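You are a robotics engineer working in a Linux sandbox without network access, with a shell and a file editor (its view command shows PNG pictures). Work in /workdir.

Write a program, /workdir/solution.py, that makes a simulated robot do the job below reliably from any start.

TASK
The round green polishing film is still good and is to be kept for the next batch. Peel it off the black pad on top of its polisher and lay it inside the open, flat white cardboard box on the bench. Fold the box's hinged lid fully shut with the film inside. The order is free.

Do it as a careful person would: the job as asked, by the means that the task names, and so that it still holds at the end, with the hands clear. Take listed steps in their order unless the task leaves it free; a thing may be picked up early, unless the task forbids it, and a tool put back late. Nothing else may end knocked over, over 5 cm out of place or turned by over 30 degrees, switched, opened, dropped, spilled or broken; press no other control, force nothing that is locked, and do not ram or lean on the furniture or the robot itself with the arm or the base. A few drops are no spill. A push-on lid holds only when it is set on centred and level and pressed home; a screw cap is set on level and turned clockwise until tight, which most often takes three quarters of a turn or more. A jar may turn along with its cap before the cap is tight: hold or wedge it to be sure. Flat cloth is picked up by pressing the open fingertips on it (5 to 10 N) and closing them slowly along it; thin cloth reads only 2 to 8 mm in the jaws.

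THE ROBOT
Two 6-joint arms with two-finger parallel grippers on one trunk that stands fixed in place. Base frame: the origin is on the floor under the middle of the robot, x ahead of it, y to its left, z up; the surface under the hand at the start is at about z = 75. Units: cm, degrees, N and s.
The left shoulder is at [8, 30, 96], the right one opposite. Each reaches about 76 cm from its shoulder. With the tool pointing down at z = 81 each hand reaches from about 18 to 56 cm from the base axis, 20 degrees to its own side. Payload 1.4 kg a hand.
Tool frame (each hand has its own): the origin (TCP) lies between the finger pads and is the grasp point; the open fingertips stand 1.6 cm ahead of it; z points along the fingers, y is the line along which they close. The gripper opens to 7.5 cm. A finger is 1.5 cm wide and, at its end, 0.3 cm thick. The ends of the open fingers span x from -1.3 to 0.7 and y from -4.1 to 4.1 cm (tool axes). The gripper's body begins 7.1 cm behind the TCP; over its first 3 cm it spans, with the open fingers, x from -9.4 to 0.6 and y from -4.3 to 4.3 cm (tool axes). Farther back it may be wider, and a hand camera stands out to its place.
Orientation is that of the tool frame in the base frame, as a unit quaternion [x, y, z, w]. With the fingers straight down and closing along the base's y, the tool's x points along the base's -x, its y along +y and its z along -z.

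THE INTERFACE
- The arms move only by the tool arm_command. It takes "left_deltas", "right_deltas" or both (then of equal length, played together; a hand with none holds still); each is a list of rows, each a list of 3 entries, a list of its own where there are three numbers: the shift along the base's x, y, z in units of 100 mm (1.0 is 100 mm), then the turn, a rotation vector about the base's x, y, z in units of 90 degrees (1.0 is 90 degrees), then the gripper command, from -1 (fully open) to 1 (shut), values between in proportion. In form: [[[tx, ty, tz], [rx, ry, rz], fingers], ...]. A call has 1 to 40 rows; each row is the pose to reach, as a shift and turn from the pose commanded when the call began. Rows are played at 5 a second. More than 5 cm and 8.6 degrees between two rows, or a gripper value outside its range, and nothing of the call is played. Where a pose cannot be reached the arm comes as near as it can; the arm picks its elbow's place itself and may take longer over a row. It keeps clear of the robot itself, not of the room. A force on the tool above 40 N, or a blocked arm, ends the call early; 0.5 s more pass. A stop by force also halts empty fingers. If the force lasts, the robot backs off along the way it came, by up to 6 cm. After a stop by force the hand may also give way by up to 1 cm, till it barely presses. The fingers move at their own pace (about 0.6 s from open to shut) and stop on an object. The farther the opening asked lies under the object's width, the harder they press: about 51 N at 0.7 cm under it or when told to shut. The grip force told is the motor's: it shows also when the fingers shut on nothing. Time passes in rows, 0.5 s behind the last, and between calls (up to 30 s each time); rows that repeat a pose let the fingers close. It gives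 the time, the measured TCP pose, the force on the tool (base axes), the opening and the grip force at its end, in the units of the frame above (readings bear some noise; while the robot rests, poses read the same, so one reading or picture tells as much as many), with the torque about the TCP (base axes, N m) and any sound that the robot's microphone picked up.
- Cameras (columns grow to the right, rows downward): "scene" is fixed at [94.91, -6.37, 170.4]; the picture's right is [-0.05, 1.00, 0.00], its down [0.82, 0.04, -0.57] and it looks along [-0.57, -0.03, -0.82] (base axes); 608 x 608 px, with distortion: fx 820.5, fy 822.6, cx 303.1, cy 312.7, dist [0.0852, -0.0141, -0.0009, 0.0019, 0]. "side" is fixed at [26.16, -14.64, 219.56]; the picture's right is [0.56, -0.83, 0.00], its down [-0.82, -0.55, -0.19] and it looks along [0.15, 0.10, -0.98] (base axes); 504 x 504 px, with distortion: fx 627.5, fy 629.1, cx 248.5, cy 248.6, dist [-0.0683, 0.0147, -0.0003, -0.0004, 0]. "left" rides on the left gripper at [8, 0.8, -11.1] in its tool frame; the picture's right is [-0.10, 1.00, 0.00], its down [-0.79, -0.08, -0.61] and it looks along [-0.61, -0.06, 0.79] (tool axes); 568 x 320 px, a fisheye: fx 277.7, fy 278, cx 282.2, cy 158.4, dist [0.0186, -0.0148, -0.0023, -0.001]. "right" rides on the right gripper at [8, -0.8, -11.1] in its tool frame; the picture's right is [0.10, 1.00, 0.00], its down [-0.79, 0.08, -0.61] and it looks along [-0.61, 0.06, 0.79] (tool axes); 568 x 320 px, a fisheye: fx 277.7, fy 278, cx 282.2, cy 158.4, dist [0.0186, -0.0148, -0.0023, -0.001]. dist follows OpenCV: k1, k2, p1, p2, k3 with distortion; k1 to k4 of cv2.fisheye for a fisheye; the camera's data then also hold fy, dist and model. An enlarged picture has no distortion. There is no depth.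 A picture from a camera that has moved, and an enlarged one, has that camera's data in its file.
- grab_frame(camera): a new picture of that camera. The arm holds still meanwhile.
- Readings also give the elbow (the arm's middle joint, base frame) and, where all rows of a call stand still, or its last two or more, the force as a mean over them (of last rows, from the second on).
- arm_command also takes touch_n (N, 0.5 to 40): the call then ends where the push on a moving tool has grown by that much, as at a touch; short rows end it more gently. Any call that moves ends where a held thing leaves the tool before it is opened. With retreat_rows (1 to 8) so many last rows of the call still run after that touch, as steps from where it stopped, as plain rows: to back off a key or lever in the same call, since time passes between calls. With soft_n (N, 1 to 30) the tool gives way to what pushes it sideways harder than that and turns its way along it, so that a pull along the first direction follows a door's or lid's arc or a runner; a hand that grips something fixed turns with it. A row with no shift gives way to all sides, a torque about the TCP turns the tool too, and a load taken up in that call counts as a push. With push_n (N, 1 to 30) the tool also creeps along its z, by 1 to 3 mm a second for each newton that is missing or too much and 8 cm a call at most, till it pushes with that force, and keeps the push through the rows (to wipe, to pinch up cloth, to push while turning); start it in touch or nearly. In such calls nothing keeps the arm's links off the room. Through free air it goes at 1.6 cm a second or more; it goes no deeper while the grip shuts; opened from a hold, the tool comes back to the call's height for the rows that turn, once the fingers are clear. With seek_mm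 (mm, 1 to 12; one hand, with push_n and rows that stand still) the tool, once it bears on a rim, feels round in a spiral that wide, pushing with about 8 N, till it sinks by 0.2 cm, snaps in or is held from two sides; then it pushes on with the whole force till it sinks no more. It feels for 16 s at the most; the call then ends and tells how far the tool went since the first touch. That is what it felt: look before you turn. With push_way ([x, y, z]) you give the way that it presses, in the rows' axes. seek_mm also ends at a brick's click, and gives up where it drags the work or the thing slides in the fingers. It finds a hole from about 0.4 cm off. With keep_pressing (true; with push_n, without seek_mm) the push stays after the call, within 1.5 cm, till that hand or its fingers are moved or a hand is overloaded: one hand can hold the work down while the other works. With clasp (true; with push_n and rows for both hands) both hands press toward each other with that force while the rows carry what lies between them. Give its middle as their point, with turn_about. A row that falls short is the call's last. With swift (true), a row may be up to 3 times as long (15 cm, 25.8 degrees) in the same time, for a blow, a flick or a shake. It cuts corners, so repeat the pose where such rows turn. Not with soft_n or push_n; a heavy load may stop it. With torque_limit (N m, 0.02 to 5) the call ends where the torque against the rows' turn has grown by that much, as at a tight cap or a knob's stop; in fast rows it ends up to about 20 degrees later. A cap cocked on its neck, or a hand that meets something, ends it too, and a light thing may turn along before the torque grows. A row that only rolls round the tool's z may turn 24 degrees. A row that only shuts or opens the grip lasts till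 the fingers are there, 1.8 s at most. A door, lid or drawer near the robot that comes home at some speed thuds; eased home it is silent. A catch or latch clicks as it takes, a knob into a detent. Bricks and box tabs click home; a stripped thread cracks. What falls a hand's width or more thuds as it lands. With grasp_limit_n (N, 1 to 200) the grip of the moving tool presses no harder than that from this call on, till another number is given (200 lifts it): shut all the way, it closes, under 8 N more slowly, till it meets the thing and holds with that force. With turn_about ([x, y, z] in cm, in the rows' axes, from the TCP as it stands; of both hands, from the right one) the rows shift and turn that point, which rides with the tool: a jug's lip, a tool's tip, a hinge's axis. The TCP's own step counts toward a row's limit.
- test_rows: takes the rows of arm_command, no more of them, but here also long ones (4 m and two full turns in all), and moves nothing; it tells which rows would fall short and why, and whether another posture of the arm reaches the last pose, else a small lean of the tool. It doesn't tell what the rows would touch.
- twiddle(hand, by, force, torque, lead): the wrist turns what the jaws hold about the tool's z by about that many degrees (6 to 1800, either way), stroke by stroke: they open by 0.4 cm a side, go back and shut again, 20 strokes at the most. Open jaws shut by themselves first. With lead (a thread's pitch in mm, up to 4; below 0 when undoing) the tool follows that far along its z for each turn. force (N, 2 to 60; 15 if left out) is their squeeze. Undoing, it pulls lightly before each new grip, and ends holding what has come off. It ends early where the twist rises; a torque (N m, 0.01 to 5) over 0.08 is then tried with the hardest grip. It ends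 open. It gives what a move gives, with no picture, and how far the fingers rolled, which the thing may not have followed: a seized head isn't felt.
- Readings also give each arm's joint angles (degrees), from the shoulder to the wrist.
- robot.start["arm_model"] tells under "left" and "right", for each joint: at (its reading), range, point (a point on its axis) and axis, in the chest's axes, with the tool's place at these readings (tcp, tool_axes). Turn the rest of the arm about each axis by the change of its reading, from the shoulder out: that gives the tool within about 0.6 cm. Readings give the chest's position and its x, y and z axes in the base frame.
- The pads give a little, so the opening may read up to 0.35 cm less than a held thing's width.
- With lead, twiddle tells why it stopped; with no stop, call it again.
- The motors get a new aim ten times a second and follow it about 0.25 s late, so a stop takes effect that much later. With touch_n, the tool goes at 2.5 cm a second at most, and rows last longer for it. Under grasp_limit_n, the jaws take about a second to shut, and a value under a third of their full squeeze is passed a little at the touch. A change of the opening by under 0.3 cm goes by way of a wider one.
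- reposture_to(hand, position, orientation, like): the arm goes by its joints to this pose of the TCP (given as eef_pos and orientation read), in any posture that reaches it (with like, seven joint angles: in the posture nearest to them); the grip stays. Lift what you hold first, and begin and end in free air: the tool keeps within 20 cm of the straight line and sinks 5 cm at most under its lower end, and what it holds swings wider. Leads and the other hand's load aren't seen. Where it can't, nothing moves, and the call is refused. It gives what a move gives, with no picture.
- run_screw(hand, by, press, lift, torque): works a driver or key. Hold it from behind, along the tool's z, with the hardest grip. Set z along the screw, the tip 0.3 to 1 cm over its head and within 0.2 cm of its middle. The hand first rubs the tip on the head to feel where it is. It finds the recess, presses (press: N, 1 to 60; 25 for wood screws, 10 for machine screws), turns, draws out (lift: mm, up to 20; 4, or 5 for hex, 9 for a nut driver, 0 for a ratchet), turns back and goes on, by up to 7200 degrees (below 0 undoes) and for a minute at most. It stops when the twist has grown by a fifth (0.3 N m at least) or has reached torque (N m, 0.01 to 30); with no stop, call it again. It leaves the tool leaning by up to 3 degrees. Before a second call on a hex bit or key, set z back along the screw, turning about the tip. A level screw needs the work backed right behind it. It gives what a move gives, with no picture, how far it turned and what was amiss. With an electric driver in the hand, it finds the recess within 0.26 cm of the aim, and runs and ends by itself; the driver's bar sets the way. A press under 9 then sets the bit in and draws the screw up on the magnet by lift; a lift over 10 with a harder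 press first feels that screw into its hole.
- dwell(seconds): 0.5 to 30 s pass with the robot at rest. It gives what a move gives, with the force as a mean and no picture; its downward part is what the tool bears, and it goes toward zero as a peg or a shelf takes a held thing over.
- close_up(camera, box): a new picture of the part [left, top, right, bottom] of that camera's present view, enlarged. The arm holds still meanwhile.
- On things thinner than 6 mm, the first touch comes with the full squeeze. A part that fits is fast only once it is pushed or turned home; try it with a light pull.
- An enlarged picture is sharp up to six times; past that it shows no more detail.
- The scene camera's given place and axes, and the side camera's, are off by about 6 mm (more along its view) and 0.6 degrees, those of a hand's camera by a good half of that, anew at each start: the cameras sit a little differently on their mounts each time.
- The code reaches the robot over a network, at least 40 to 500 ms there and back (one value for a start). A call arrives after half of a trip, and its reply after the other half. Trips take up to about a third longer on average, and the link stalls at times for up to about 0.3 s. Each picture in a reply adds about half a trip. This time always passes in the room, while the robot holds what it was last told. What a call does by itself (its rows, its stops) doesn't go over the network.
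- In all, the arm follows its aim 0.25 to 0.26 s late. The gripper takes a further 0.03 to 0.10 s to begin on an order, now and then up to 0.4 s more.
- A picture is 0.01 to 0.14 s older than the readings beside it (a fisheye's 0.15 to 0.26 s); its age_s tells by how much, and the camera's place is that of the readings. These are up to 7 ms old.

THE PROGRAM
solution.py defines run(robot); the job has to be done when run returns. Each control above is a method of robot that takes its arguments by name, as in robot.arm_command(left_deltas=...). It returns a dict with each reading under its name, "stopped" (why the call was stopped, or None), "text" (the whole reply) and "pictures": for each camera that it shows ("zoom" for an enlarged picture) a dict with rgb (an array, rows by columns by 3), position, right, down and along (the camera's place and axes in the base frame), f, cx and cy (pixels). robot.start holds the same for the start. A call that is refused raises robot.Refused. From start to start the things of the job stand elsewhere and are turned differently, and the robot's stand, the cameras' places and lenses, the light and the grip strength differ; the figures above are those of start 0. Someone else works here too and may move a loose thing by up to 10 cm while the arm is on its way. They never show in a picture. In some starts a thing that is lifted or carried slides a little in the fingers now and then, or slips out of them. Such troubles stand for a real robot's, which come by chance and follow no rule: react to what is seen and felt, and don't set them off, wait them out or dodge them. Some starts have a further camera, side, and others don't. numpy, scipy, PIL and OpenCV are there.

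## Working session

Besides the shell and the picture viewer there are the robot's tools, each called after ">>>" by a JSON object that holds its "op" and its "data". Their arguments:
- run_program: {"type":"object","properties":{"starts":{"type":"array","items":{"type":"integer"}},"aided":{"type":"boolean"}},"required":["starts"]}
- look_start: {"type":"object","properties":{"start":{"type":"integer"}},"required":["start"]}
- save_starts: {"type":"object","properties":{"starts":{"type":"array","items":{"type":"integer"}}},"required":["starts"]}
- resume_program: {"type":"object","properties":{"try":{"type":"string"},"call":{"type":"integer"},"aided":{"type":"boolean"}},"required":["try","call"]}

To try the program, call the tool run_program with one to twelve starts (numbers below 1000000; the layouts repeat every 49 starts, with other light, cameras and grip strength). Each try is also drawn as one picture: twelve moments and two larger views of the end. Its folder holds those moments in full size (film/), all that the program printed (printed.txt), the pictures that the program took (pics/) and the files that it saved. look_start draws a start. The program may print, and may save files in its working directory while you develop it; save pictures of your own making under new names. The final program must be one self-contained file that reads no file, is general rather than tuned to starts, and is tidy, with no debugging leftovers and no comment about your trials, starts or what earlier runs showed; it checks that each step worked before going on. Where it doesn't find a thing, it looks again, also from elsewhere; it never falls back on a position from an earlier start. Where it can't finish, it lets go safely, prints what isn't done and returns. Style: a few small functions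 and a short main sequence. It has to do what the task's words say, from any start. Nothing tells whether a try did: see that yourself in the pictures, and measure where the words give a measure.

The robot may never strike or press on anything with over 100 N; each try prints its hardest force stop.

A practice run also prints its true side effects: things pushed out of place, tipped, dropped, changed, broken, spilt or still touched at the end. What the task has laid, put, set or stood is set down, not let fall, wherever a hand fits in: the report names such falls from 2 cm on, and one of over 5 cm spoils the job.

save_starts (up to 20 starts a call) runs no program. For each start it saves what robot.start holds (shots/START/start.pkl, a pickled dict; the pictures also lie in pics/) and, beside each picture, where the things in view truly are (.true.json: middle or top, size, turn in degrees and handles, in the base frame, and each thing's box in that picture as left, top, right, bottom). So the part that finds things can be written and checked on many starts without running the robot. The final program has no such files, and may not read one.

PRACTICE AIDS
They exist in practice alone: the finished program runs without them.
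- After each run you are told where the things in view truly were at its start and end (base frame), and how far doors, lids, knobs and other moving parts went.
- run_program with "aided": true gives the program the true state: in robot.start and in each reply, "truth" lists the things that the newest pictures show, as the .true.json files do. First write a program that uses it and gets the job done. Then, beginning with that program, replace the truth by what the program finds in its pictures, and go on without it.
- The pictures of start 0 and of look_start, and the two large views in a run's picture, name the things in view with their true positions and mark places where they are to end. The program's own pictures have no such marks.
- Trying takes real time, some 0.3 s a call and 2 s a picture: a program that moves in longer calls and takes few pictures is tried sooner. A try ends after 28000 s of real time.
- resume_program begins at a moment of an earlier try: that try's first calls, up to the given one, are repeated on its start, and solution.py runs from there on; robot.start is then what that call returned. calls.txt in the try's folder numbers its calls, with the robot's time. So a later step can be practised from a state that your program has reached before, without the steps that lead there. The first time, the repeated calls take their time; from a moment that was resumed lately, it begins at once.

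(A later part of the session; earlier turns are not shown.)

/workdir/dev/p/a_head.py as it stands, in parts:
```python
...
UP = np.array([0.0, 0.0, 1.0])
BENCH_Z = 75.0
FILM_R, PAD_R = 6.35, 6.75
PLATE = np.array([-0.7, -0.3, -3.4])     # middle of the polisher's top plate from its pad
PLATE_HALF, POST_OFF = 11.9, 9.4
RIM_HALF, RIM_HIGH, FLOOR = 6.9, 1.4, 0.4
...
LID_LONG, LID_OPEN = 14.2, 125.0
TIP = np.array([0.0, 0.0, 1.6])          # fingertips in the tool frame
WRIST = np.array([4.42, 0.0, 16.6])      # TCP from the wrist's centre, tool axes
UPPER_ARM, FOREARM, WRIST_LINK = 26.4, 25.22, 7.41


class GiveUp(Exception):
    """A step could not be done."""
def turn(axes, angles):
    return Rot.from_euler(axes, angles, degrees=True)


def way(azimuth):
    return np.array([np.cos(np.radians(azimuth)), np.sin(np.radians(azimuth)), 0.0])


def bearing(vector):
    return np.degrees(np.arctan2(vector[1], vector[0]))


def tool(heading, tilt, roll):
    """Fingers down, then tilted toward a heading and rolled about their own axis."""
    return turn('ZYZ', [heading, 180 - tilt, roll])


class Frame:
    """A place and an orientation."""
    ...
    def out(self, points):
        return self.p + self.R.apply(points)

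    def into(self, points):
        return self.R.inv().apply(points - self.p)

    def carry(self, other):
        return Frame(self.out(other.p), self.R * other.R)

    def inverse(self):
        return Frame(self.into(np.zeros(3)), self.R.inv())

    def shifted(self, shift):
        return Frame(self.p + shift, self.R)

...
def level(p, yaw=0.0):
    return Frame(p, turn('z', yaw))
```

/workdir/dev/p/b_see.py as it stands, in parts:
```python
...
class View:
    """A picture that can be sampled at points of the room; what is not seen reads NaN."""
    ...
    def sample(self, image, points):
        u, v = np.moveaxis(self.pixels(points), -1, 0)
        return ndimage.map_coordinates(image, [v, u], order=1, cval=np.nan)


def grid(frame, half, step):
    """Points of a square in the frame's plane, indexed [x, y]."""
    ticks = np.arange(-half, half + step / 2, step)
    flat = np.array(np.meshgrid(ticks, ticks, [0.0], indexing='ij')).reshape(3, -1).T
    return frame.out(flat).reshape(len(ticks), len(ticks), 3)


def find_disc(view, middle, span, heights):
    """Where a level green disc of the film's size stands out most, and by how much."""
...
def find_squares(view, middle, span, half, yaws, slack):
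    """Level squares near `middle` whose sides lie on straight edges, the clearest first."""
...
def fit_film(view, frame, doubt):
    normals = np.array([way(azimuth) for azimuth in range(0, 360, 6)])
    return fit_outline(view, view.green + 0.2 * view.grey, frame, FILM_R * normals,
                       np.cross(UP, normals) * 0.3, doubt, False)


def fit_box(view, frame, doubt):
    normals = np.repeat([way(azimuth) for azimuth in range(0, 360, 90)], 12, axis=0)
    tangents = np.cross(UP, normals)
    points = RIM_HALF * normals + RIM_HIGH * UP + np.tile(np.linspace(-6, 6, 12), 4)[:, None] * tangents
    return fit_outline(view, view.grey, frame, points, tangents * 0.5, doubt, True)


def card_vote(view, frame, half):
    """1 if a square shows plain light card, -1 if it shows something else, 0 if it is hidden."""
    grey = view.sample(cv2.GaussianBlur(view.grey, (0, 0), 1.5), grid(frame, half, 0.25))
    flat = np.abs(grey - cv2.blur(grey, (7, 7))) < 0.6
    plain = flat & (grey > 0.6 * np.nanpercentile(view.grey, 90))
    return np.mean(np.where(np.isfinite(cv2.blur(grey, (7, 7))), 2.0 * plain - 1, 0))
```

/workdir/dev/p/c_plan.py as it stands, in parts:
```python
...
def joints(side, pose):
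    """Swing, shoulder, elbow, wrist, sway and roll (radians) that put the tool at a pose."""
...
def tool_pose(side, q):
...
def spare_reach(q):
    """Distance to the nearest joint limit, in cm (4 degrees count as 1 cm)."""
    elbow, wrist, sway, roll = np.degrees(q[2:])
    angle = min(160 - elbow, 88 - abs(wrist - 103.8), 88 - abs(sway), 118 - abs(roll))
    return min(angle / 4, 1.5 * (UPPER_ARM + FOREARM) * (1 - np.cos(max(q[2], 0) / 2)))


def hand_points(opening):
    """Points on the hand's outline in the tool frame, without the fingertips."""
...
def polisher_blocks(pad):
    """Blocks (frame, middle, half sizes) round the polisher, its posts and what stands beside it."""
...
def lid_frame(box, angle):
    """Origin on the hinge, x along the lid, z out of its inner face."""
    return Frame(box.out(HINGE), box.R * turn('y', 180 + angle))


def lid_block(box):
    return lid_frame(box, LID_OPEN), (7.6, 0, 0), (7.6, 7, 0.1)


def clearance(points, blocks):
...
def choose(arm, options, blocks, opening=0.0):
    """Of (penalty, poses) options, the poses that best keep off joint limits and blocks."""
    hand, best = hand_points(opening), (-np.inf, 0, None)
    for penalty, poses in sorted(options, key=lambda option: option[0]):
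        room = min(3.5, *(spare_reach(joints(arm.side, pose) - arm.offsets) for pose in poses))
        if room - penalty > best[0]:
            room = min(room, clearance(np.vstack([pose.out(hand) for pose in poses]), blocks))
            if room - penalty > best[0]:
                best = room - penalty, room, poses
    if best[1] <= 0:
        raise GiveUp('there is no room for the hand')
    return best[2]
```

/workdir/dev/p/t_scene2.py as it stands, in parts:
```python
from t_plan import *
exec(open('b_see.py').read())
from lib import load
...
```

```bash
cd /workdir/dev/p; python3 - <<'E'
s=open('b_see.py').read()
i=s.index('def card_vote')
s=s[:i]+'''def lid_vote(view, box):
    """1 if plain light card stands up at this box's hinge, -1 if not, 0 if that is hidden."""
    lid = lid_frame(box, LID_OPEN)
    grey = view.sample(cv2.GaussianBlur(view.grey, (0, 0), 1.5),
                       grid(Frame(lid.out([5, 0, 0]), lid.R), 4, 0.25))
    rough = np.abs(grey - ndimage.convolve(grey, np.ones((7, 7)) / 49, mode='nearest'))
    card = (rough < 0.9) & (grey > 0.6 * np.nanpercentile(view.grey, 90))
    return np.mean((2.0 * card - 1) * np.isfinite(rough))
'''
open('b_see.py','w').write(s)
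s=open('c_plan.py').read()
s=s.replace('''        room = min(3.5, *(spare_reach''','''        if MOST_ROOM - penalty <= best[0]:
            break
        room = min(MOST_ROOM, *(spare_reach''')
open('c_plan.py','w').write(s)
s=open('a_head.py').read()
s=s.replace("UPPER_ARM, FOREARM, WRIST_LINK = 26.4, 25.22, 7.41\n","UPPER_ARM, FOREARM, WRIST_LINK = 26.4, 25.22, 7.41\nMOST_ROOM = 3.5                          # more room round the hand is of no use\n")
open('a_head.py','w').write(s)
E
cat > d_arm.py <<'E'


# ---------------------------------------------------------------- moving

class Arm:
    """One arm. Its joints read some degrees off; `offsets` is learnt from what its camera sees."""

    def __init__(self, robot, side):
        self.robot, self.side, self.name = robot, side, 'left' if side > 0 else 'right'
        self.base, self.opening = np.array([6.0, 30 * side, 0]), 0.0
        self.offsets, self.sightings = np.zeros(6), []
        self.read(robot.start)
        self.sent = self.reading

    def read(self, reply):
        self.reading = Frame(reply[self.name + '_eef_pos'],
                             Rot.from_quat(reply[self.name + '_orientation']))
        self.width = reply[self.name + '_width']

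    def corrected(self, pose, sign=1):
        return tool_pose(self.side, joints(self.side, pose) + sign * self.offsets)

    @property
    def pose(self):
        return self.corrected(self.reading)

    @property
    def aim(self):
        return self.corrected(self.sent)

    def radial(self, point):
        return bearing(point - self.base)

    def play(self, poses):
        for first in range(0, len(poses), 40):
            part = [self.corrected(pose, -1) for pose in poses[first:first + 40]]
            rows = [[((pose.p - self.sent.p) / 10).tolist(),
                     ((pose.R * self.sent.R.inv()).as_rotvec(degrees=True) / 90).tolist(),
                     1 - self.opening / 3.75] for pose in part]
            reply = self.robot.arm_command(**{self.name + '_deltas': rows})
            self.read(reply)
            cut_short = reply['stopped'] or 'out of reach' in reply['text']
            self.sent = self.reading if cut_short else part[-1]
            if reply['stopped']:
                raise GiveUp(reply['stopped'])

    def move(self, *goals, step=1.0):
        """Straight lines through the goals, `step` cm a row."""
        poses, start = [], self.aim
        for goal in goals:
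            shift, spin = goal.p - start.p, (goal.R * start.R.inv()).as_rotvec()
            count = int(max(np.linalg.norm(shift) / step, np.linalg.norm(spin) / 0.1)) + 1
            poses += [Frame(start.p + t * shift, Rot.from_rotvec(t * spin) * start.R)
                      for t in np.linspace(0, 1, count + 1)[1:]]
            start = goal
        self.play(poses)

    def swing(self, goal):
        """A long move that keeps every joint between its two end values."""
        start, end = joints(self.side, self.aim), joints(self.side, goal)
        count = int(np.linalg.norm((end - start) / [0.04, 0.04, 0.05, 0.07, 0.07, 0.1])) + 1
        self.play([tool_pose(self.side, start + t * (end - start))
                   for t in np.linspace(0, 1, count + 1)[1:]])

    def settle(self, goal):
        """Lead the aim on until the soft joints have brought the hand to the goal."""
        for _ in range(3):
            miss = goal.p - self.pose.p
            if np.linalg.norm(miss) < 0.15:
                return
            self.move(Frame(self.aim.p + miss, goal.R * self.pose.R.inv() * self.aim.R))

    def grip(self, opening):
        self.opening = opening
        self.play([self.aim] * 5)

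    def view(self, points=None):
        """What the hand's camera sees, enlarged to the given points if any."""
        error = self.pose.carry(self.reading.inverse())
        view = View(self.robot.grab_frame(camera=self.name)['pictures'][self.name], error)
        if points is None:
            return view
        pixels, size = view.pixels(points).reshape(-1, 2), np.array(view.grey.shape[::-1])
        box = [*np.clip(pixels.min(0), 0, size - 40), *np.clip(pixels.max(0), 40, size)]
        reply = self.robot.close_up(camera=self.name, box=[int(edge) for edge in box])
        return View(reply['pictures']['zoom'], error)

    def learn(self, seen, place, doubt):
        """Refit the offsets so that all things seen lie level and at their known places.

        Gives the thing just seen as it then appears.
        """
        local = self.pose.inverse().carry(seen)
        self.sightings.append((joints(self.side, self.reading), local, place, doubt))

        def misses(offsets):
            found = [offsets / 0.045]
            for q, local, place, doubt in self.sightings:
                thing = tool_pose(self.side, q + offsets).carry(local)
                found += [(thing.p - place) / doubt, thing.R.apply(UP)[:2] / 0.015]
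            return np.concatenate(found)

        self.offsets = least_squares(misses, self.offsets, loss='soft_l1', f_scale=2).x
        seen = self.pose.carry(local)
        return level(seen.p, seen.yaw)
E
cat > e_steps.py <<'E'


# ---------------------------------------------------------------- finding

def rest(arm, azimuth):
    arm.swing(Frame(arm.base + 25 * way(azimuth) + 101 * UP, tool(azimuth, 20, 0)))


def lookout(arm, heading):
    """A pose above everything on the bench, with the camera facing along the heading."""
    return Frame(arm.base + 36 * way(heading) + 113 * UP, tool(heading, 62, 90 * arm.side))


def overviews(robot, arms):
    for camera in ('scene', 'side'):
        if camera in robot.start['pictures']:
            yield View(robot.grab_frame(camera=camera)['pictures'][camera])
    for arm in arms:
        for inward in (0, 30):
            arm.swing(lookout(arm, -inward * arm.side))
            yield arm.view()
        rest(arm, 0)


def find_pad(robot, arms):
    """The middle of the pad under the green film, turned as its polisher is."""
    for view in overviews(robot, arms):
        score, disc = find_disc(view, [60, 0], 60, range(80, 121, 2))
        if score > 15:
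            film = fit_film(view, disc, 1)[0].p
            plates = find_squares(view, level(film, bearing(film)).out(PLATE), 1.6, PLATE_HALF,
                                  bearing(film) + np.arange(-45, 45, 1.5), 0.5)
            return level(film, plates[0].yaw)
    raise GiveUp('the green film was not found')


def sight_box(arm, near, turns=(-6, -3, 0, 3, 6)):
    """The box, measured in a close-up if it stands within 3 cm of `near`, and that close-up."""
    view = arm.view(grid(near, 11, 11))
    rim = find_squares(view, near.out(RIM_HIGH * UP), 3, RIM_HALF, near.yaw + np.array(turns), 0.6)[0]
    box, clear = fit_box(view, rim.shifted(-RIM_HIGH * UP), 1.5)
    if clear.mean() < 0.38:
        return None, view
    return arm.learn(box, BENCH_Z * UP, np.array([np.inf, np.inf, 0.3])), view


def look_down(arm, spot):
    reach = min(np.linalg.norm((spot - arm.base)[:2]) + 2, 45)
    heading = arm.radial(spot) + arm.side * np.degrees(9 / reach)
    arm.swing(Frame(arm.base + reach * way(heading) + 104 * UP, tool(heading, 38, 90 * arm.side)))


def find_box(arm, pad):
    """Look down on the bench before the polisher, from place to place, for the box and its lid."""
    for aside in (0, 10, -10, 20, -20):
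        spot = pad.out([-29, aside * arm.side, 0]) * [1, 1, 0] + (BENCH_Z + RIM_HIGH) * UP
        look_down(arm, spot)
        rim = find_squares(arm.view(), spot, 20, RIM_HALF, range(0, 90, 3), 0.6)[0]
        box, view = sight_box(arm, rim.shifted(-RIM_HIGH * UP))
        if box:
            seen = Frame(*view_frame(view, arm, box))
            votes = [lid_vote(view, Frame(seen.p, seen.R * turn('z', quarter)))
                     for quarter in (0, 90, 180, 270)]
            if max(votes) > -0.1 and max(votes) - sorted(votes)[-2] > 0.3:
                return level(box.p, box.yaw + 90 * np.argmax(votes))
    raise GiveUp('the open box was not found')
E
```

```text
(no output)
```

```bash
cd /workdir/dev/p; python3 - <<'E'
s=open('d_arm.py').read()
s=s.replace('''    def settle(self, goal):
        """Lead the aim on until the soft joints have brought the hand to the goal."""
        for _ in range(3):''','''    def settle(self, goal):
        """Lead the aim on until the soft joints have brought the hand to the goal."""
        for _ in range(4):''').replace("goal.R * self.pose.R.inv() * self.aim.R))","goal.R * self.pose.R.inv() * self.aim.R), step=0.5)")
open('d_arm.py','w').write(s)
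s=open('e_steps.py').read()
s=s[:s.index('def sight_box')]+'''def sight_film(arm, near):
    """The film, if it lies within about 8 cm of `near`."""
    view = arm.view(grid(near, 11, 11))
    score, disc = find_disc(view, near.p, 8, near.p[2] + np.arange(-6, 7))
    film, clear = fit_film(view, disc, 2)
    return film if score > 15 and clear.mean() > 0.3 else None


def sight_box(arm, near):
    """The box, if it stands within 3 cm of `near`, and the close-up that shows it."""
    view = arm.view(grid(near, 11, 11))
    rims = find_squares(view, near.out(RIM_HIGH * UP), 3, RIM_HALF, near.yaw + np.arange(-6, 7, 3), 0.6)
    box, clear = fit_box(view, rims[0].shifted(-RIM_HIGH * UP), 1.5)
    return box if clear.mean() > 0.38 else None, view


def on_bench(arm, box):
    return arm.learn(box, BENCH_Z * UP, np.array([np.inf, np.inf, 0.3]))


def look_down(arm, spot):
    reach = min(np.linalg.norm((spot - arm.base)[:2]) + 2, 45)
    heading = arm.radial(spot) + arm.side * np.degrees(9 / reach)
    arm.swing(Frame(arm.base + reach * way(heading) + 104 * UP, tool(heading, 38, 90 * arm.side)))


def find_box(arm, pad):
    """Look down on the bench before the polisher, from place to place, for the box and its lid."""
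    for aside in (0, 10, -10, 20, -20):
        spot = pad.out([-29, aside * arm.side, 0]) * [1, 1, 0] + (BENCH_Z + RIM_HIGH) * UP
        look_down(arm, spot)
        rims = find_squares(arm.view(), spot, 20, RIM_HALF, range(0, 90, 3), 0.6)
        box, view = sight_box(arm, rims[0].shifted(-RIM_HIGH * UP))
        if box:
            turned = [Frame(box.p, box.R * turn('z', angle)) for angle in (0, 90, 180, 270)]
            votes = [lid_vote(view, box) for box in turned]
            if max(votes) > max(-0.1, sorted(votes)[-2] + 0.3):
                return on_bench(arm, turned[np.argmax(votes)])
    raise GiveUp('the open box was not found')


def look_at_pad(arm, pad):
    heading = arm.radial(pad.p)
    arm.swing(Frame(pad.p - 17 * way(heading) + 12 * UP, tool(heading, 62, 90 * arm.side)))
    film = sight_film(arm, pad)
    if not film:
        raise GiveUp('the film is not on its pad')
    return film


# ---------------------------------------------------------------- the job

def tip_at(point, R):
    return Frame(point - R.apply(TIP), R)


def plan_stroke(arm, pad):
    """Poses of a fingertip that comes down on the film and draws it outward between two posts."""
    options = []
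    for face, aslant, skew, tilt, start in product((-90, 0, 90), (-15, 0, 15), range(-30, 31, 15),
                                                   (60, 66, 72), (1.8, 3, 4.2)):
        inward = pad.yaw + face + aslant
        R = tool(inward + skew, tilt, 0)
        touch = tip_at(pad.p - start * way(inward) + 0.5 * UP, R)
        end = touch.shifted((start - 7) * way(inward))
        options.append((abs(aslant) / 50 + abs(skew) / 60 + abs(tilt - 66) / 30 + (start - 1.8) / 3,
                        [touch, end, touch.shifted(4 * UP), end.shifted(4 * UP)]))
    return choose(arm, options, polisher_blocks(pad))[:2]


def slide_film(arm, pad):
    """Stroke the film until its edge stands out far enough over the pad's rim; gives the film."""
    touch, end = plan_stroke(arm, pad)
    length = np.linalg.norm(end.p - touch.p)
    outward, depth, slid = (end.p - touch.p) / length, 1.5, -np.inf
    for _ in range(8):
        film = look_at_pad(arm, pad)
        before, slid = slid, (film.p - pad.p) @ outward
        if slid > 3.2:
            return film
        if slid < before + 0.3:
            depth += 0.4
        stroke = min(length, 5.1 - slid) * outward
        arm.swing(touch.shifted(9 * UP + 6 * outward))
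        arm.move(touch.shifted(4 * UP), touch.shifted(UP))
        arm.move(touch.shifted(-depth * UP), touch.shifted(stroke - depth * UP), step=0.3)
        arm.move(touch.shifted(stroke - 0.8 * outward + 3 * UP), step=0.5)
        arm.move(touch.shifted(9 * UP + 6 * outward))
    raise GiveUp('the film does not slide on its pad')


def peel_film(arm, pad, film):
    """Pinch the edge that stands out and lift the film off. Tells whether the jaws hold it."""
    inward, options = bearing(pad.p - film.p), []
    for skew, tilt, roll in product(range(-30, 31, 15), (66, 72, 78), (90, -90)):
        ahead = way(inward + skew)
        pinch = Frame(film.p - 6.4 * ahead + 0.7 * UP, tool(inward + skew, tilt, roll * arm.side))
        before = pinch.shifted(0.6 * UP - 3.5 * ahead)
        options.append((abs(skew) / 30 + abs(tilt - 72) / 12 + (roll < 0),
                        [pinch, before, before.shifted(4 * UP), pinch.shifted(10 * UP - 8 * ahead)]))
    pinch, before, _, clear = choose(arm, options, polisher_blocks(pad), 2.6)
    arm.opening = 2.6
    arm.swing(clear)
    arm.move(before)
    arm.settle(pinch)
    arm.grip(0)
    arm.move(pinch.shifted(4 * UP), step=0.5)
    arm.move(clear)
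    return arm.width > 0.07


def roll_down(heading, tilt, roll):
    """Poses in the box's frame that land the film's free edge at a wall and unroll it from there."""
    slope, R = np.radians(90 - tilt), tool(heading, tilt, roll)
    landed = np.array([4.8 - FREE_FILM * np.cos(slope), FREE_FILM * np.sin(slope)])
    curled = [np.array([6.6 - FREE_FILM + radius * (slope - np.sin(slope)),
                        max(radius * (1 - np.cos(slope)), 1.6)]) for radius in (FREE_FILM / slope, 3.5)]
    return [tip_at(along * way(heading) + (FLOOR + high) * UP, R)
            for along, high in (landed + [0, 8], landed + [0, 2], landed, *curled)]


def lay_film(arm, pad, box):
    """Unroll the film into the box and let go; gives the box, or None if it has been moved."""
    rolled = 90 * np.sign(joints(arm.side, arm.aim)[5])
    options = [(abs(tilt - 40) / 25 + abs((heading + 45) % 90 - 45) / 60 + 1.5 * (roll != rolled),
                [box.carry(pose) for pose in roll_down(heading, tilt, roll)])
               for heading, tilt, roll in product(range(0, 360, 15), range(0, 51, 10), (90, -90))]
    poses = choose(arm, options, polisher_blocks(pad) + [lid_block(box)], 2.0)
    above, *path = [box.inverse().carry(pose) for pose in poses]
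    arm.swing(box.carry(above))
    for pose in path:
        arm.settle(box.carry(pose))
        seen, _ = sight_box(arm, box)
        if not seen or np.linalg.norm(seen.p - box.p) > 2.5:
            arm.move(box.carry(above))
            return None
        box = on_bench(arm, seen)
    arm.settle(box.carry(path[-1]))
    arm.grip(2.0)
    arm.move(arm.aim.shifted(arm.aim.R.apply(-3.5 * UP)), step=0.4)
    arm.move(box.carry(path[0]))
    arm.grip(0)
    return box


def film_offset(arm, box):
    """The box as it now stands, and where the film's middle lies in it."""
    seen, view = sight_box(arm, box)
    if not seen:
        raise GiveUp('the box was lost from sight')
    score, disc = find_disc(view, seen.p, 8, [seen.p[2] + FLOOR])
    if score < 15:
        raise GiveUp('the film is not in the box')
    offset = seen.into(fit_film(view, Frame(disc.p, seen.R), 0.5)[0].p)
    return on_bench(arm, seen), offset


def fold_lid(arm, pad, box):
    """Come up behind the lid with a fingertip, swing it over and press it home."""
    def behind_lid(angle, aside, R, off=0.5):
        return tip_at(lid_frame(box, angle).out([12, aside, -off]), R)

    options = []
    for heading, tilt, roll, aside in product(range(0, 360, 45), (0, 20, 35), (90, -90, 0), (0, -4, 4)):
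        R = tool(box.yaw + heading, tilt, roll * arm.side)
        arc = [behind_lid(angle, aside, R) for angle in range(135, -1, -15)]
        start = arc[0].shifted(3 * way(box.yaw))
        lean = R.apply(UP) - tool(box.yaw + 180, 20, 0).apply(UP)
        options.append((2 * np.linalg.norm(lean) + abs(aside) / 5 + (roll != 90) * 0.4,
                        [start.shifted(10 * UP), start, *arc]))
    above, start, *arc = choose(arm, options, polisher_blocks(pad))
    arm.move(arm.aim.shifted((100 - arm.aim.p[2]) * UP))
    arm.swing(above)
    arm.move(start, arc[0])
    arm.move(*arc[1:], step=0.55)
    arm.move(arc[-1].shifted(-1.1 * UP), step=0.15)
    arm.move(arc[-1].shifted(6 * UP), step=0.5)
    arm.move(arc[-1].shifted(16 * UP))


def run(robot):
    arms = Arm(robot, 1), Arm(robot, -1)
    for arm in arms:
        rest(arm, 0)
    pad = find_pad(robot, arms)
    arm, idle = arms if pad.p[1] > 0 else arms[::-1]
    rest(idle, 35 * idle.side)
    box = find_box(arm, pad)
    arm.swing(lookout(arm, arm.radial(pad.p)))
    pad = level(arm.learn(look_at_pad(arm, pad), pad.p, 1.0).p, pad.yaw)
    while not peel_film(arm, pad, slide_film(arm, pad)):
        pass
    arm.swing(lookout(arm, arm.radial(pad.p)))
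    for _ in range(3):
        box = lay_film(arm, pad, find_box(arm, pad))
        if box:
            break
    box, offset = film_offset(arm, box)
    fold_lid(arm, pad, box)
    look_down(arm, box.p)
    arm.view(grid(box, 11, 11))
'''
open('e_steps.py','w').write(s)
s=open('a_head.py').read()
s=s.replace("FILM_R, PAD_R = 6.35, 6.75\n","FILM_R, FREE_FILM = 6.35, 10.5           # its radius, and its length beyond the fingertips\n")
open('a_head.py','w').write(s)
E
cat > z_dbg.py <<'E'


# ---- development hooks
import inspect, traceback
np.set_printoptions(precision=2,suppress=True,linewidth=200)
def log(*a):
    with open('log.txt','a') as f: print(*a,file=f)
TRUTH={}; NCALL=[0]
def tru():
    f,b,l=(TRUTH.get(n) for n in ('polishing film','lapping film box','film box lid'))
    s=''
    if f: s+=' film %s top %s'%(f['centre'],f['top_z'])
    if b: s+=' box %s yaw %s tilt %s'%(b['centre'],b['yaw'],b['tilt'])
    if l and b: s+=' hinge %.0f lid %s'%(bearing(np.array(l['pivot'])-b['centre']),l['now'])
    if f and l and b and f['centre'][2]<80: s+=' inbox %s'%level(b['centre'],bearing(np.array(l['pivot'])-b['centre'])).into(np.array(f['centre']))
    return s and 'TRUE'+s
def _hook(robot):
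    for t in robot.start.get('truth',[]): TRUTH.setdefault(t['name'],t)
    for n in ('arm_command','grab_frame','close_up','dwell'):
        def wrap(fn,n):
            def f(**k):
                o=fn(**k); NCALL[0]+=1
                for t in o.get('truth',[]) or []:
                    if t['name'] in ('polishing film','lapping film box','film box lid'): TRUTH[t['name']]=t
                if n=='arm_command':
                    extra=[l for l in o['text'].split('\n') if not l.startswith(('left_','right_','t:','chest','right joints','left joints','stopped','truth'))]
                    if extra or o['stopped']: log('   !!',o['stopped'],extra)
                return o
            return f
        setattr(robot,n,wrap(getattr(robot,n),n))
_read=Arm.read
def _r(s,o):
    _read(s,o); s.o=o
Arm.read=_r
_play=Arm.play
def _p(s,poses,**k):
    try: _play(s,poses,**k)
    finally:
        o=s.o; st=[f for f in inspect.stack()[1:] if f.function not in ('move','swing','grip','_p','play')]
        fr=st[1] if st[0].function=='settle' else st[0]
        log('#%d %s:%d%s'%(NCALL[0],fr.function,fr.lineno,'+'*(fr is not st[0])),s.name[0],'t',o['t'],'cmd',poses[-1].p,'lag',s.pose.p-poses[-1].p,'dR',(s.pose.R*poses[-1].R.inv()).as_rotvec(degrees=True).round(1),'w',s.width,'F',np.array(o[s.name+'_wrist_force']))
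Arm.play=_p
def show(x):
    if isinstance(x,Frame): return '<%s yaw %.1f tilt %s>'%(x.p,x.yaw,np.degrees(x.R.apply(UP)[:2]).round(1))
    if isinstance(x,View): return 'view'
    if isinstance(x,tuple): return ' '.join(show(y) for y in x)
    if isinstance(x,np.ndarray) and x.size>8: return 'clear %.2f %s'%(x.mean(),x.reshape(4,-1).mean(1))
    if isinstance(x,(float,np.floating)): return '%.2f'%x
    return str(x)
def _trace(name,truth=False):
    fn=globals()[name]
    def f(*a,**k):
        r=fn(*a,**k); log('   #%d %s ->'%(NCALL[0],name),show(r),tru() if truth else ''); return r
    globals()[name]=f
for _n in ('fit_box','fit_film','lid_vote','find_disc'): _trace(_n)
for _n in ('find_pad','find_box','slide_film','peel_film','lay_film','film_offset','fold_lid','look_at_pad','on_bench','lid_is_shut','nudge_film'):
    if _n in globals(): _trace(_n,True)
_learn=Arm.learn
def _l(s,*a):
    r=_learn(s,*a); log('   offsets',np.degrees(s.offsets).round(1)); return r
Arm.learn=_l
_choose=choose
def choose(arm,options,blocks,opening=0.0):
    r=_choose(arm,options,blocks,opening); pen=[o[0] for o in options if o[1] is r][0]
    z=r[0].R.apply(UP)
    log('   choose pen %.2f reach %.1f clear %.1f heading %.0f tilt %.0f q %s'%(pen,min(spare_reach(joints(arm.side,p)-arm.offsets) for p in r),clearance(np.vstack([p.out(hand_points(opening)) for p in r]),blocks),bearing(z),np.degrees(np.arccos(-z[2])),np.degrees(joints(arm.side,r[0])).round()))
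    return r
_run=run
def run(robot):
    _hook(robot); log(tru())
    try: _run(robot)
    except Exception: log(traceback.format_exc()); print(traceback.format_exc()[-300:])
    log('END',tru())
E
cat > build.sh <<'E'
#!/bin/bash
cd /workdir/dev/p; cat a_head.py b_see.py c_plan.py d_arm.py e_steps.py $@ > /workdir/solution.py; python3 -c "exec(open('/workdir/solution.py').read())" && wc -l /workdir/solution.py
E
chmod +x build.sh; ./build.sh z_dbg.py
```

```text
730 /workdir/solution.py
```

>>> {"op": "run_program", "data": {"starts": [0,7], "aided": true}}

```text
start 0: the program ran to its end; ended at 345 s after 136 calls; force stops 0; side effects: none; picture: runs/014_start0/film.png
truly, at the start (base frame, cm): polishing film middle [71.8, -6.9, 101.9]; lapping film box middle [44.7, -15.1, 75.7], turned -11.0 degrees; film box lid middle [46.7, -4.2, 82.3], turned to 125.0 degrees (shut 0.0, open 125.0); start key middle [55.4, 36.2, 87.0], slid to -0.0 (shut 0.0, open 0.1); waste water tub middle [51.0, -38.5, 80.0], turned -90.0 degrees; mains switch middle [53.4, 33.4, 78.5], turned to 12.0 degrees (shut -12.0, open 12.0); clear key middle [55.4, 38.4, 87.0], slid to -0.0 (shut 0.0, open 0.1); short-tailed cable coil middle [37.4, 42.3, 76.1], turned -90.0 degrees; down key middle [55.4, 42.9, 87.0], slid to -0.0 (shut 0.0, open 0.1); up key middle [55.4, 45.1, 87.0], slid to -0.0 (shut 0.0, open 0.1); mains switch middle [53.9, -15.2, 78.5], turned to 12.0 degrees (shut -12.0, open 12.0); mode key middle [55.4, 47.4, 87.0], slid to -0.0 (shut 0.0, open 0.1); start key middle [55.9, -12.5, 87.0], slid to -0.0 (shut 0.0, open 0.1); bottle cap middle [56.3, 11.7, 90.2], turned -70.0 degrees; masking tape roll middle [59.4, 22.3, 76.0], turned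 -60.0 degrees; front right clamp lever middle [59.7, 32.4, 104.3], turned to 112.0 degrees (shut 0.0, open 115.0)
truly, at the end (base frame, cm): polishing film middle [68.6, -8.5, 101.9]; lapping film box middle [44.7, -15.1, 75.7], turned -11.0 degrees; film box lid middle [46.7, -4.2, 82.3], turned to 125.0 degrees (shut 0.0, open 125.0); front right clamp lever middle [61.9, -17.9, 104.3], turned to 0.0 degrees (shut 0.0, open 115.0); front left clamp lever middle [61.4, 3.6, 104.3], turned to 0.0 degrees (shut 0.0, open 115.0); rubber polishing pad middle [71.8, -7.0, 101.6], turned -90.0 degrees; platen crank middle [71.1, -7.2, 100.0], turned to -0.0 degrees (shut 0.0, open 360.0); platen middle [71.8, -6.9, 100.8], turned to 0.0 degrees (shut 0.0, open 360.0); start key middle [55.9, -12.5, 87.0], slid to -0.0 (shut 0.0, open 0.1); clear key middle [55.9, -10.3, 87.0], slid to -0.0 (shut 0.0, open 0.1); jog key middle [56.0, -8.0, 87.0], slid to -0.0 (shut 0.0, open 0.1); down key middle [56.0, -5.8, 87.0], slid to -0.0 (shut 0.0, open 0.1); up key middle [56.0, -3.5, 87.0], slid to -0.0 (shut 0.0, open 0.1); back right clamp lever middle [80.1, -18.1, 104.3], turned to 0.0 degrees (shut 0.0, open 115.0); short-tailed cable coil middle [37.4, 42.3, 76.1], turned -90.0 degrees; mode key middle [56.1, -1.3, 87.0], slid to -0.0 (shut 0.0, open 0.1)
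truly, parts that move: film box lid turns from 0 (shut) to 125 (open) degrees: 125 at the start, 125 to 125 on the way, 125 at the end; start key slides from 0 (shut) to 1 (open) mm: -0 at the start, -0 to -0 on the way, -0 at the end; mains switch turns from -12 (shut) to 12 (open) degrees: 12 at the start, 12 to 12 on the way, 12 at the end; clear key slides from 0 (shut) to 1 (open) mm: -0 at the start, -0 to -0 on the way, -0 at the end; down key slides from 0 (shut) to 1 (open) mm: -0 at the start, -0 to -0 on the way, -0 at the end; up key slides from 0 (shut) to 1 (open) mm: -0 at the start, -0 to -0 on the way, -0 at the end; mains switch turns from -12 (shut) to 12 (open) degrees: 12 at the start, 12 to 12 on the way, 12 at the end; mode key slides from 0 (shut) to 1 (open) mm: -0 at the start, -0 to -0 on the way, -0 at the end
ilm = look_at_pad(arm, pad)
  File "solution.py", line 710, in f
    r=fn(*a,**k); log('   #%d %s ->'%(NCALL[0],name),show(r),tru() if truth else ''); return r
  File "solution.py", line 503, in look_at_pad
    raise GiveUp('the film is not on its pad')
<run_path>.GiveUp: the film is not on its pad

start 7: the program ran to its end; ended at 56 s after 23 calls; force stops 0; side effects: none; picture: runs/014_start7/film.png
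truly, at the start (base frame, cm): polishing film middle [61.8, 3.1, 101.9]; lapping film box middle [31.4, 4.7, 75.7], turned -179.0 degrees; film box lid middle [31.7, -6.4, 82.3], turned to 125.0 degrees (shut 0.0, open 125.0); waste water tub middle [41.0, -28.5, 80.0], turned -90.0 degrees; bottle cap middle [46.3, 21.7, 90.2], turned -70.0 degrees; water bottle middle [46.3, 21.7, 82.8], turned -70.0 degrees; masking tape roll middle [49.4, 32.3, 76.0], turned -60.0 degrees; mains switch middle [43.4, 43.4, 78.5], turned to 12.0 degrees (shut -12.0, open 12.0); start key middle [45.4, 46.2, 87.0], slid to -0.0 (shut 0.0, open 0.1); bottle cap middle [56.0, -40.5, 90.2], turned -70.0 degrees; clear key middle [45.4, 48.4, 87.0], slid to -0.0 (shut 0.0, open 0.1); water bottle middle [56.0, -40.5, 82.8], turned -70.0 degrees; jog key middle [45.4, 50.6, 87.0], slid to -0.0 (shut 0.0, open 0.1); mode key middle [46.1, 8.7, 87.0], slid to -0.0 (shut 0.0, open 0.1); front right clamp lever middle [49.7, 42.4, 104.3], turned to 112.0 degrees (shut 0.0, open 115.0); down key middle [45.4, 52.9, 87.0], slid to -0.0 (shut 0.0, open 0.1)
truly, at the end (base frame, cm): polishing film middle [58.1, 3.3, 101.9]; lapping film box middle [31.4, 4.7, 75.7], turned -179.0 degrees; film box lid middle [31.7, -6.4, 82.3], turned to 125.0 degrees (shut 0.0, open 125.0); front left clamp lever middle [51.4, 13.6, 104.3], turned to 0.0 degrees (shut 0.0, open 115.0); rubber polishing pad middle [61.8, 3.1, 101.6], turned -90.0 degrees; front right clamp lever middle [51.9, -7.9, 104.3], turned to 0.0 degrees (shut 0.0, open 115.0); platen middle [61.8, 3.1, 100.8], turned to -0.0 degrees (shut 0.0, open 360.0); bottle cap middle [46.3, 21.7, 90.2], turned -70.0 degrees; back left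 clamp lever middle [70.8, 13.4, 104.3], turned to 0.0 degrees (shut 0.0, open 115.0); mode key middle [46.1, 8.7, 87.0], slid to -0.0 (shut 0.0, open 0.1); up key middle [46.0, 6.5, 87.0], slid to -0.0 (shut 0.0, open 0.1); down key middle [46.0, 4.2, 87.0], slid to -0.0 (shut 0.0, open 0.1); jog key middle [46.0, 2.0, 87.0], slid to -0.0 (shut 0.0, open 0.1); clear key middle [45.9, -0.3, 87.0], slid to -0.0 (shut 0.0, open 0.1); start key middle [45.9, -2.5, 87.0], slid to -0.0 (shut 0.0, open 0.1); waste water tub middle [41.0, -28.5, 80.0], turned -90.0 degrees
truly, parts that move: film box lid turns from 0 (shut) to 125 (open) degrees: 125 at the start, 125 to 125 on the way, 125 at the end; mains switch turns from -12 (shut) to 12 (open) degrees: 12 at the start, 12 to 12 on the way, 12 at the end; start key slides from 0 (shut) to 1 (open) mm: -0 at the start, -0 to -0 on the way, -0 at the end; clear key slides from 0 (shut) to 1 (open) mm: -0 at the start, -0 to -0 on the way, -0 at the end; jog key slides from 0 (shut) to 1 (open) mm: -0 at the start, -0 to -0 on the way, -0 at the end; mode key slides from 0 (shut) to 1 (open) mm: -0 at the start, -0 to -0 on the way, -0 at the end; front right clamp lever turns from 0 (shut) to 115 (open) degrees: 112 at the start, 0 to 112 on the way, 0 at the end; down key slides from 0 (shut) to 1 (open) mm: -0 at the start, -0 to -0 on the way, -0 at the end
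ilm = look_at_pad(arm, pad)
  File "solution.py", line 710, in f
    r=fn(*a,**k); log('   #%d %s ->'%(NCALL[0],name),show(r),tru() if truth else ''); return r
  File "solution.py", line 503, in look_at_pad
    raise GiveUp('the film is not on its pad')
<run_path>.GiveUp: the film is not on its pad
```

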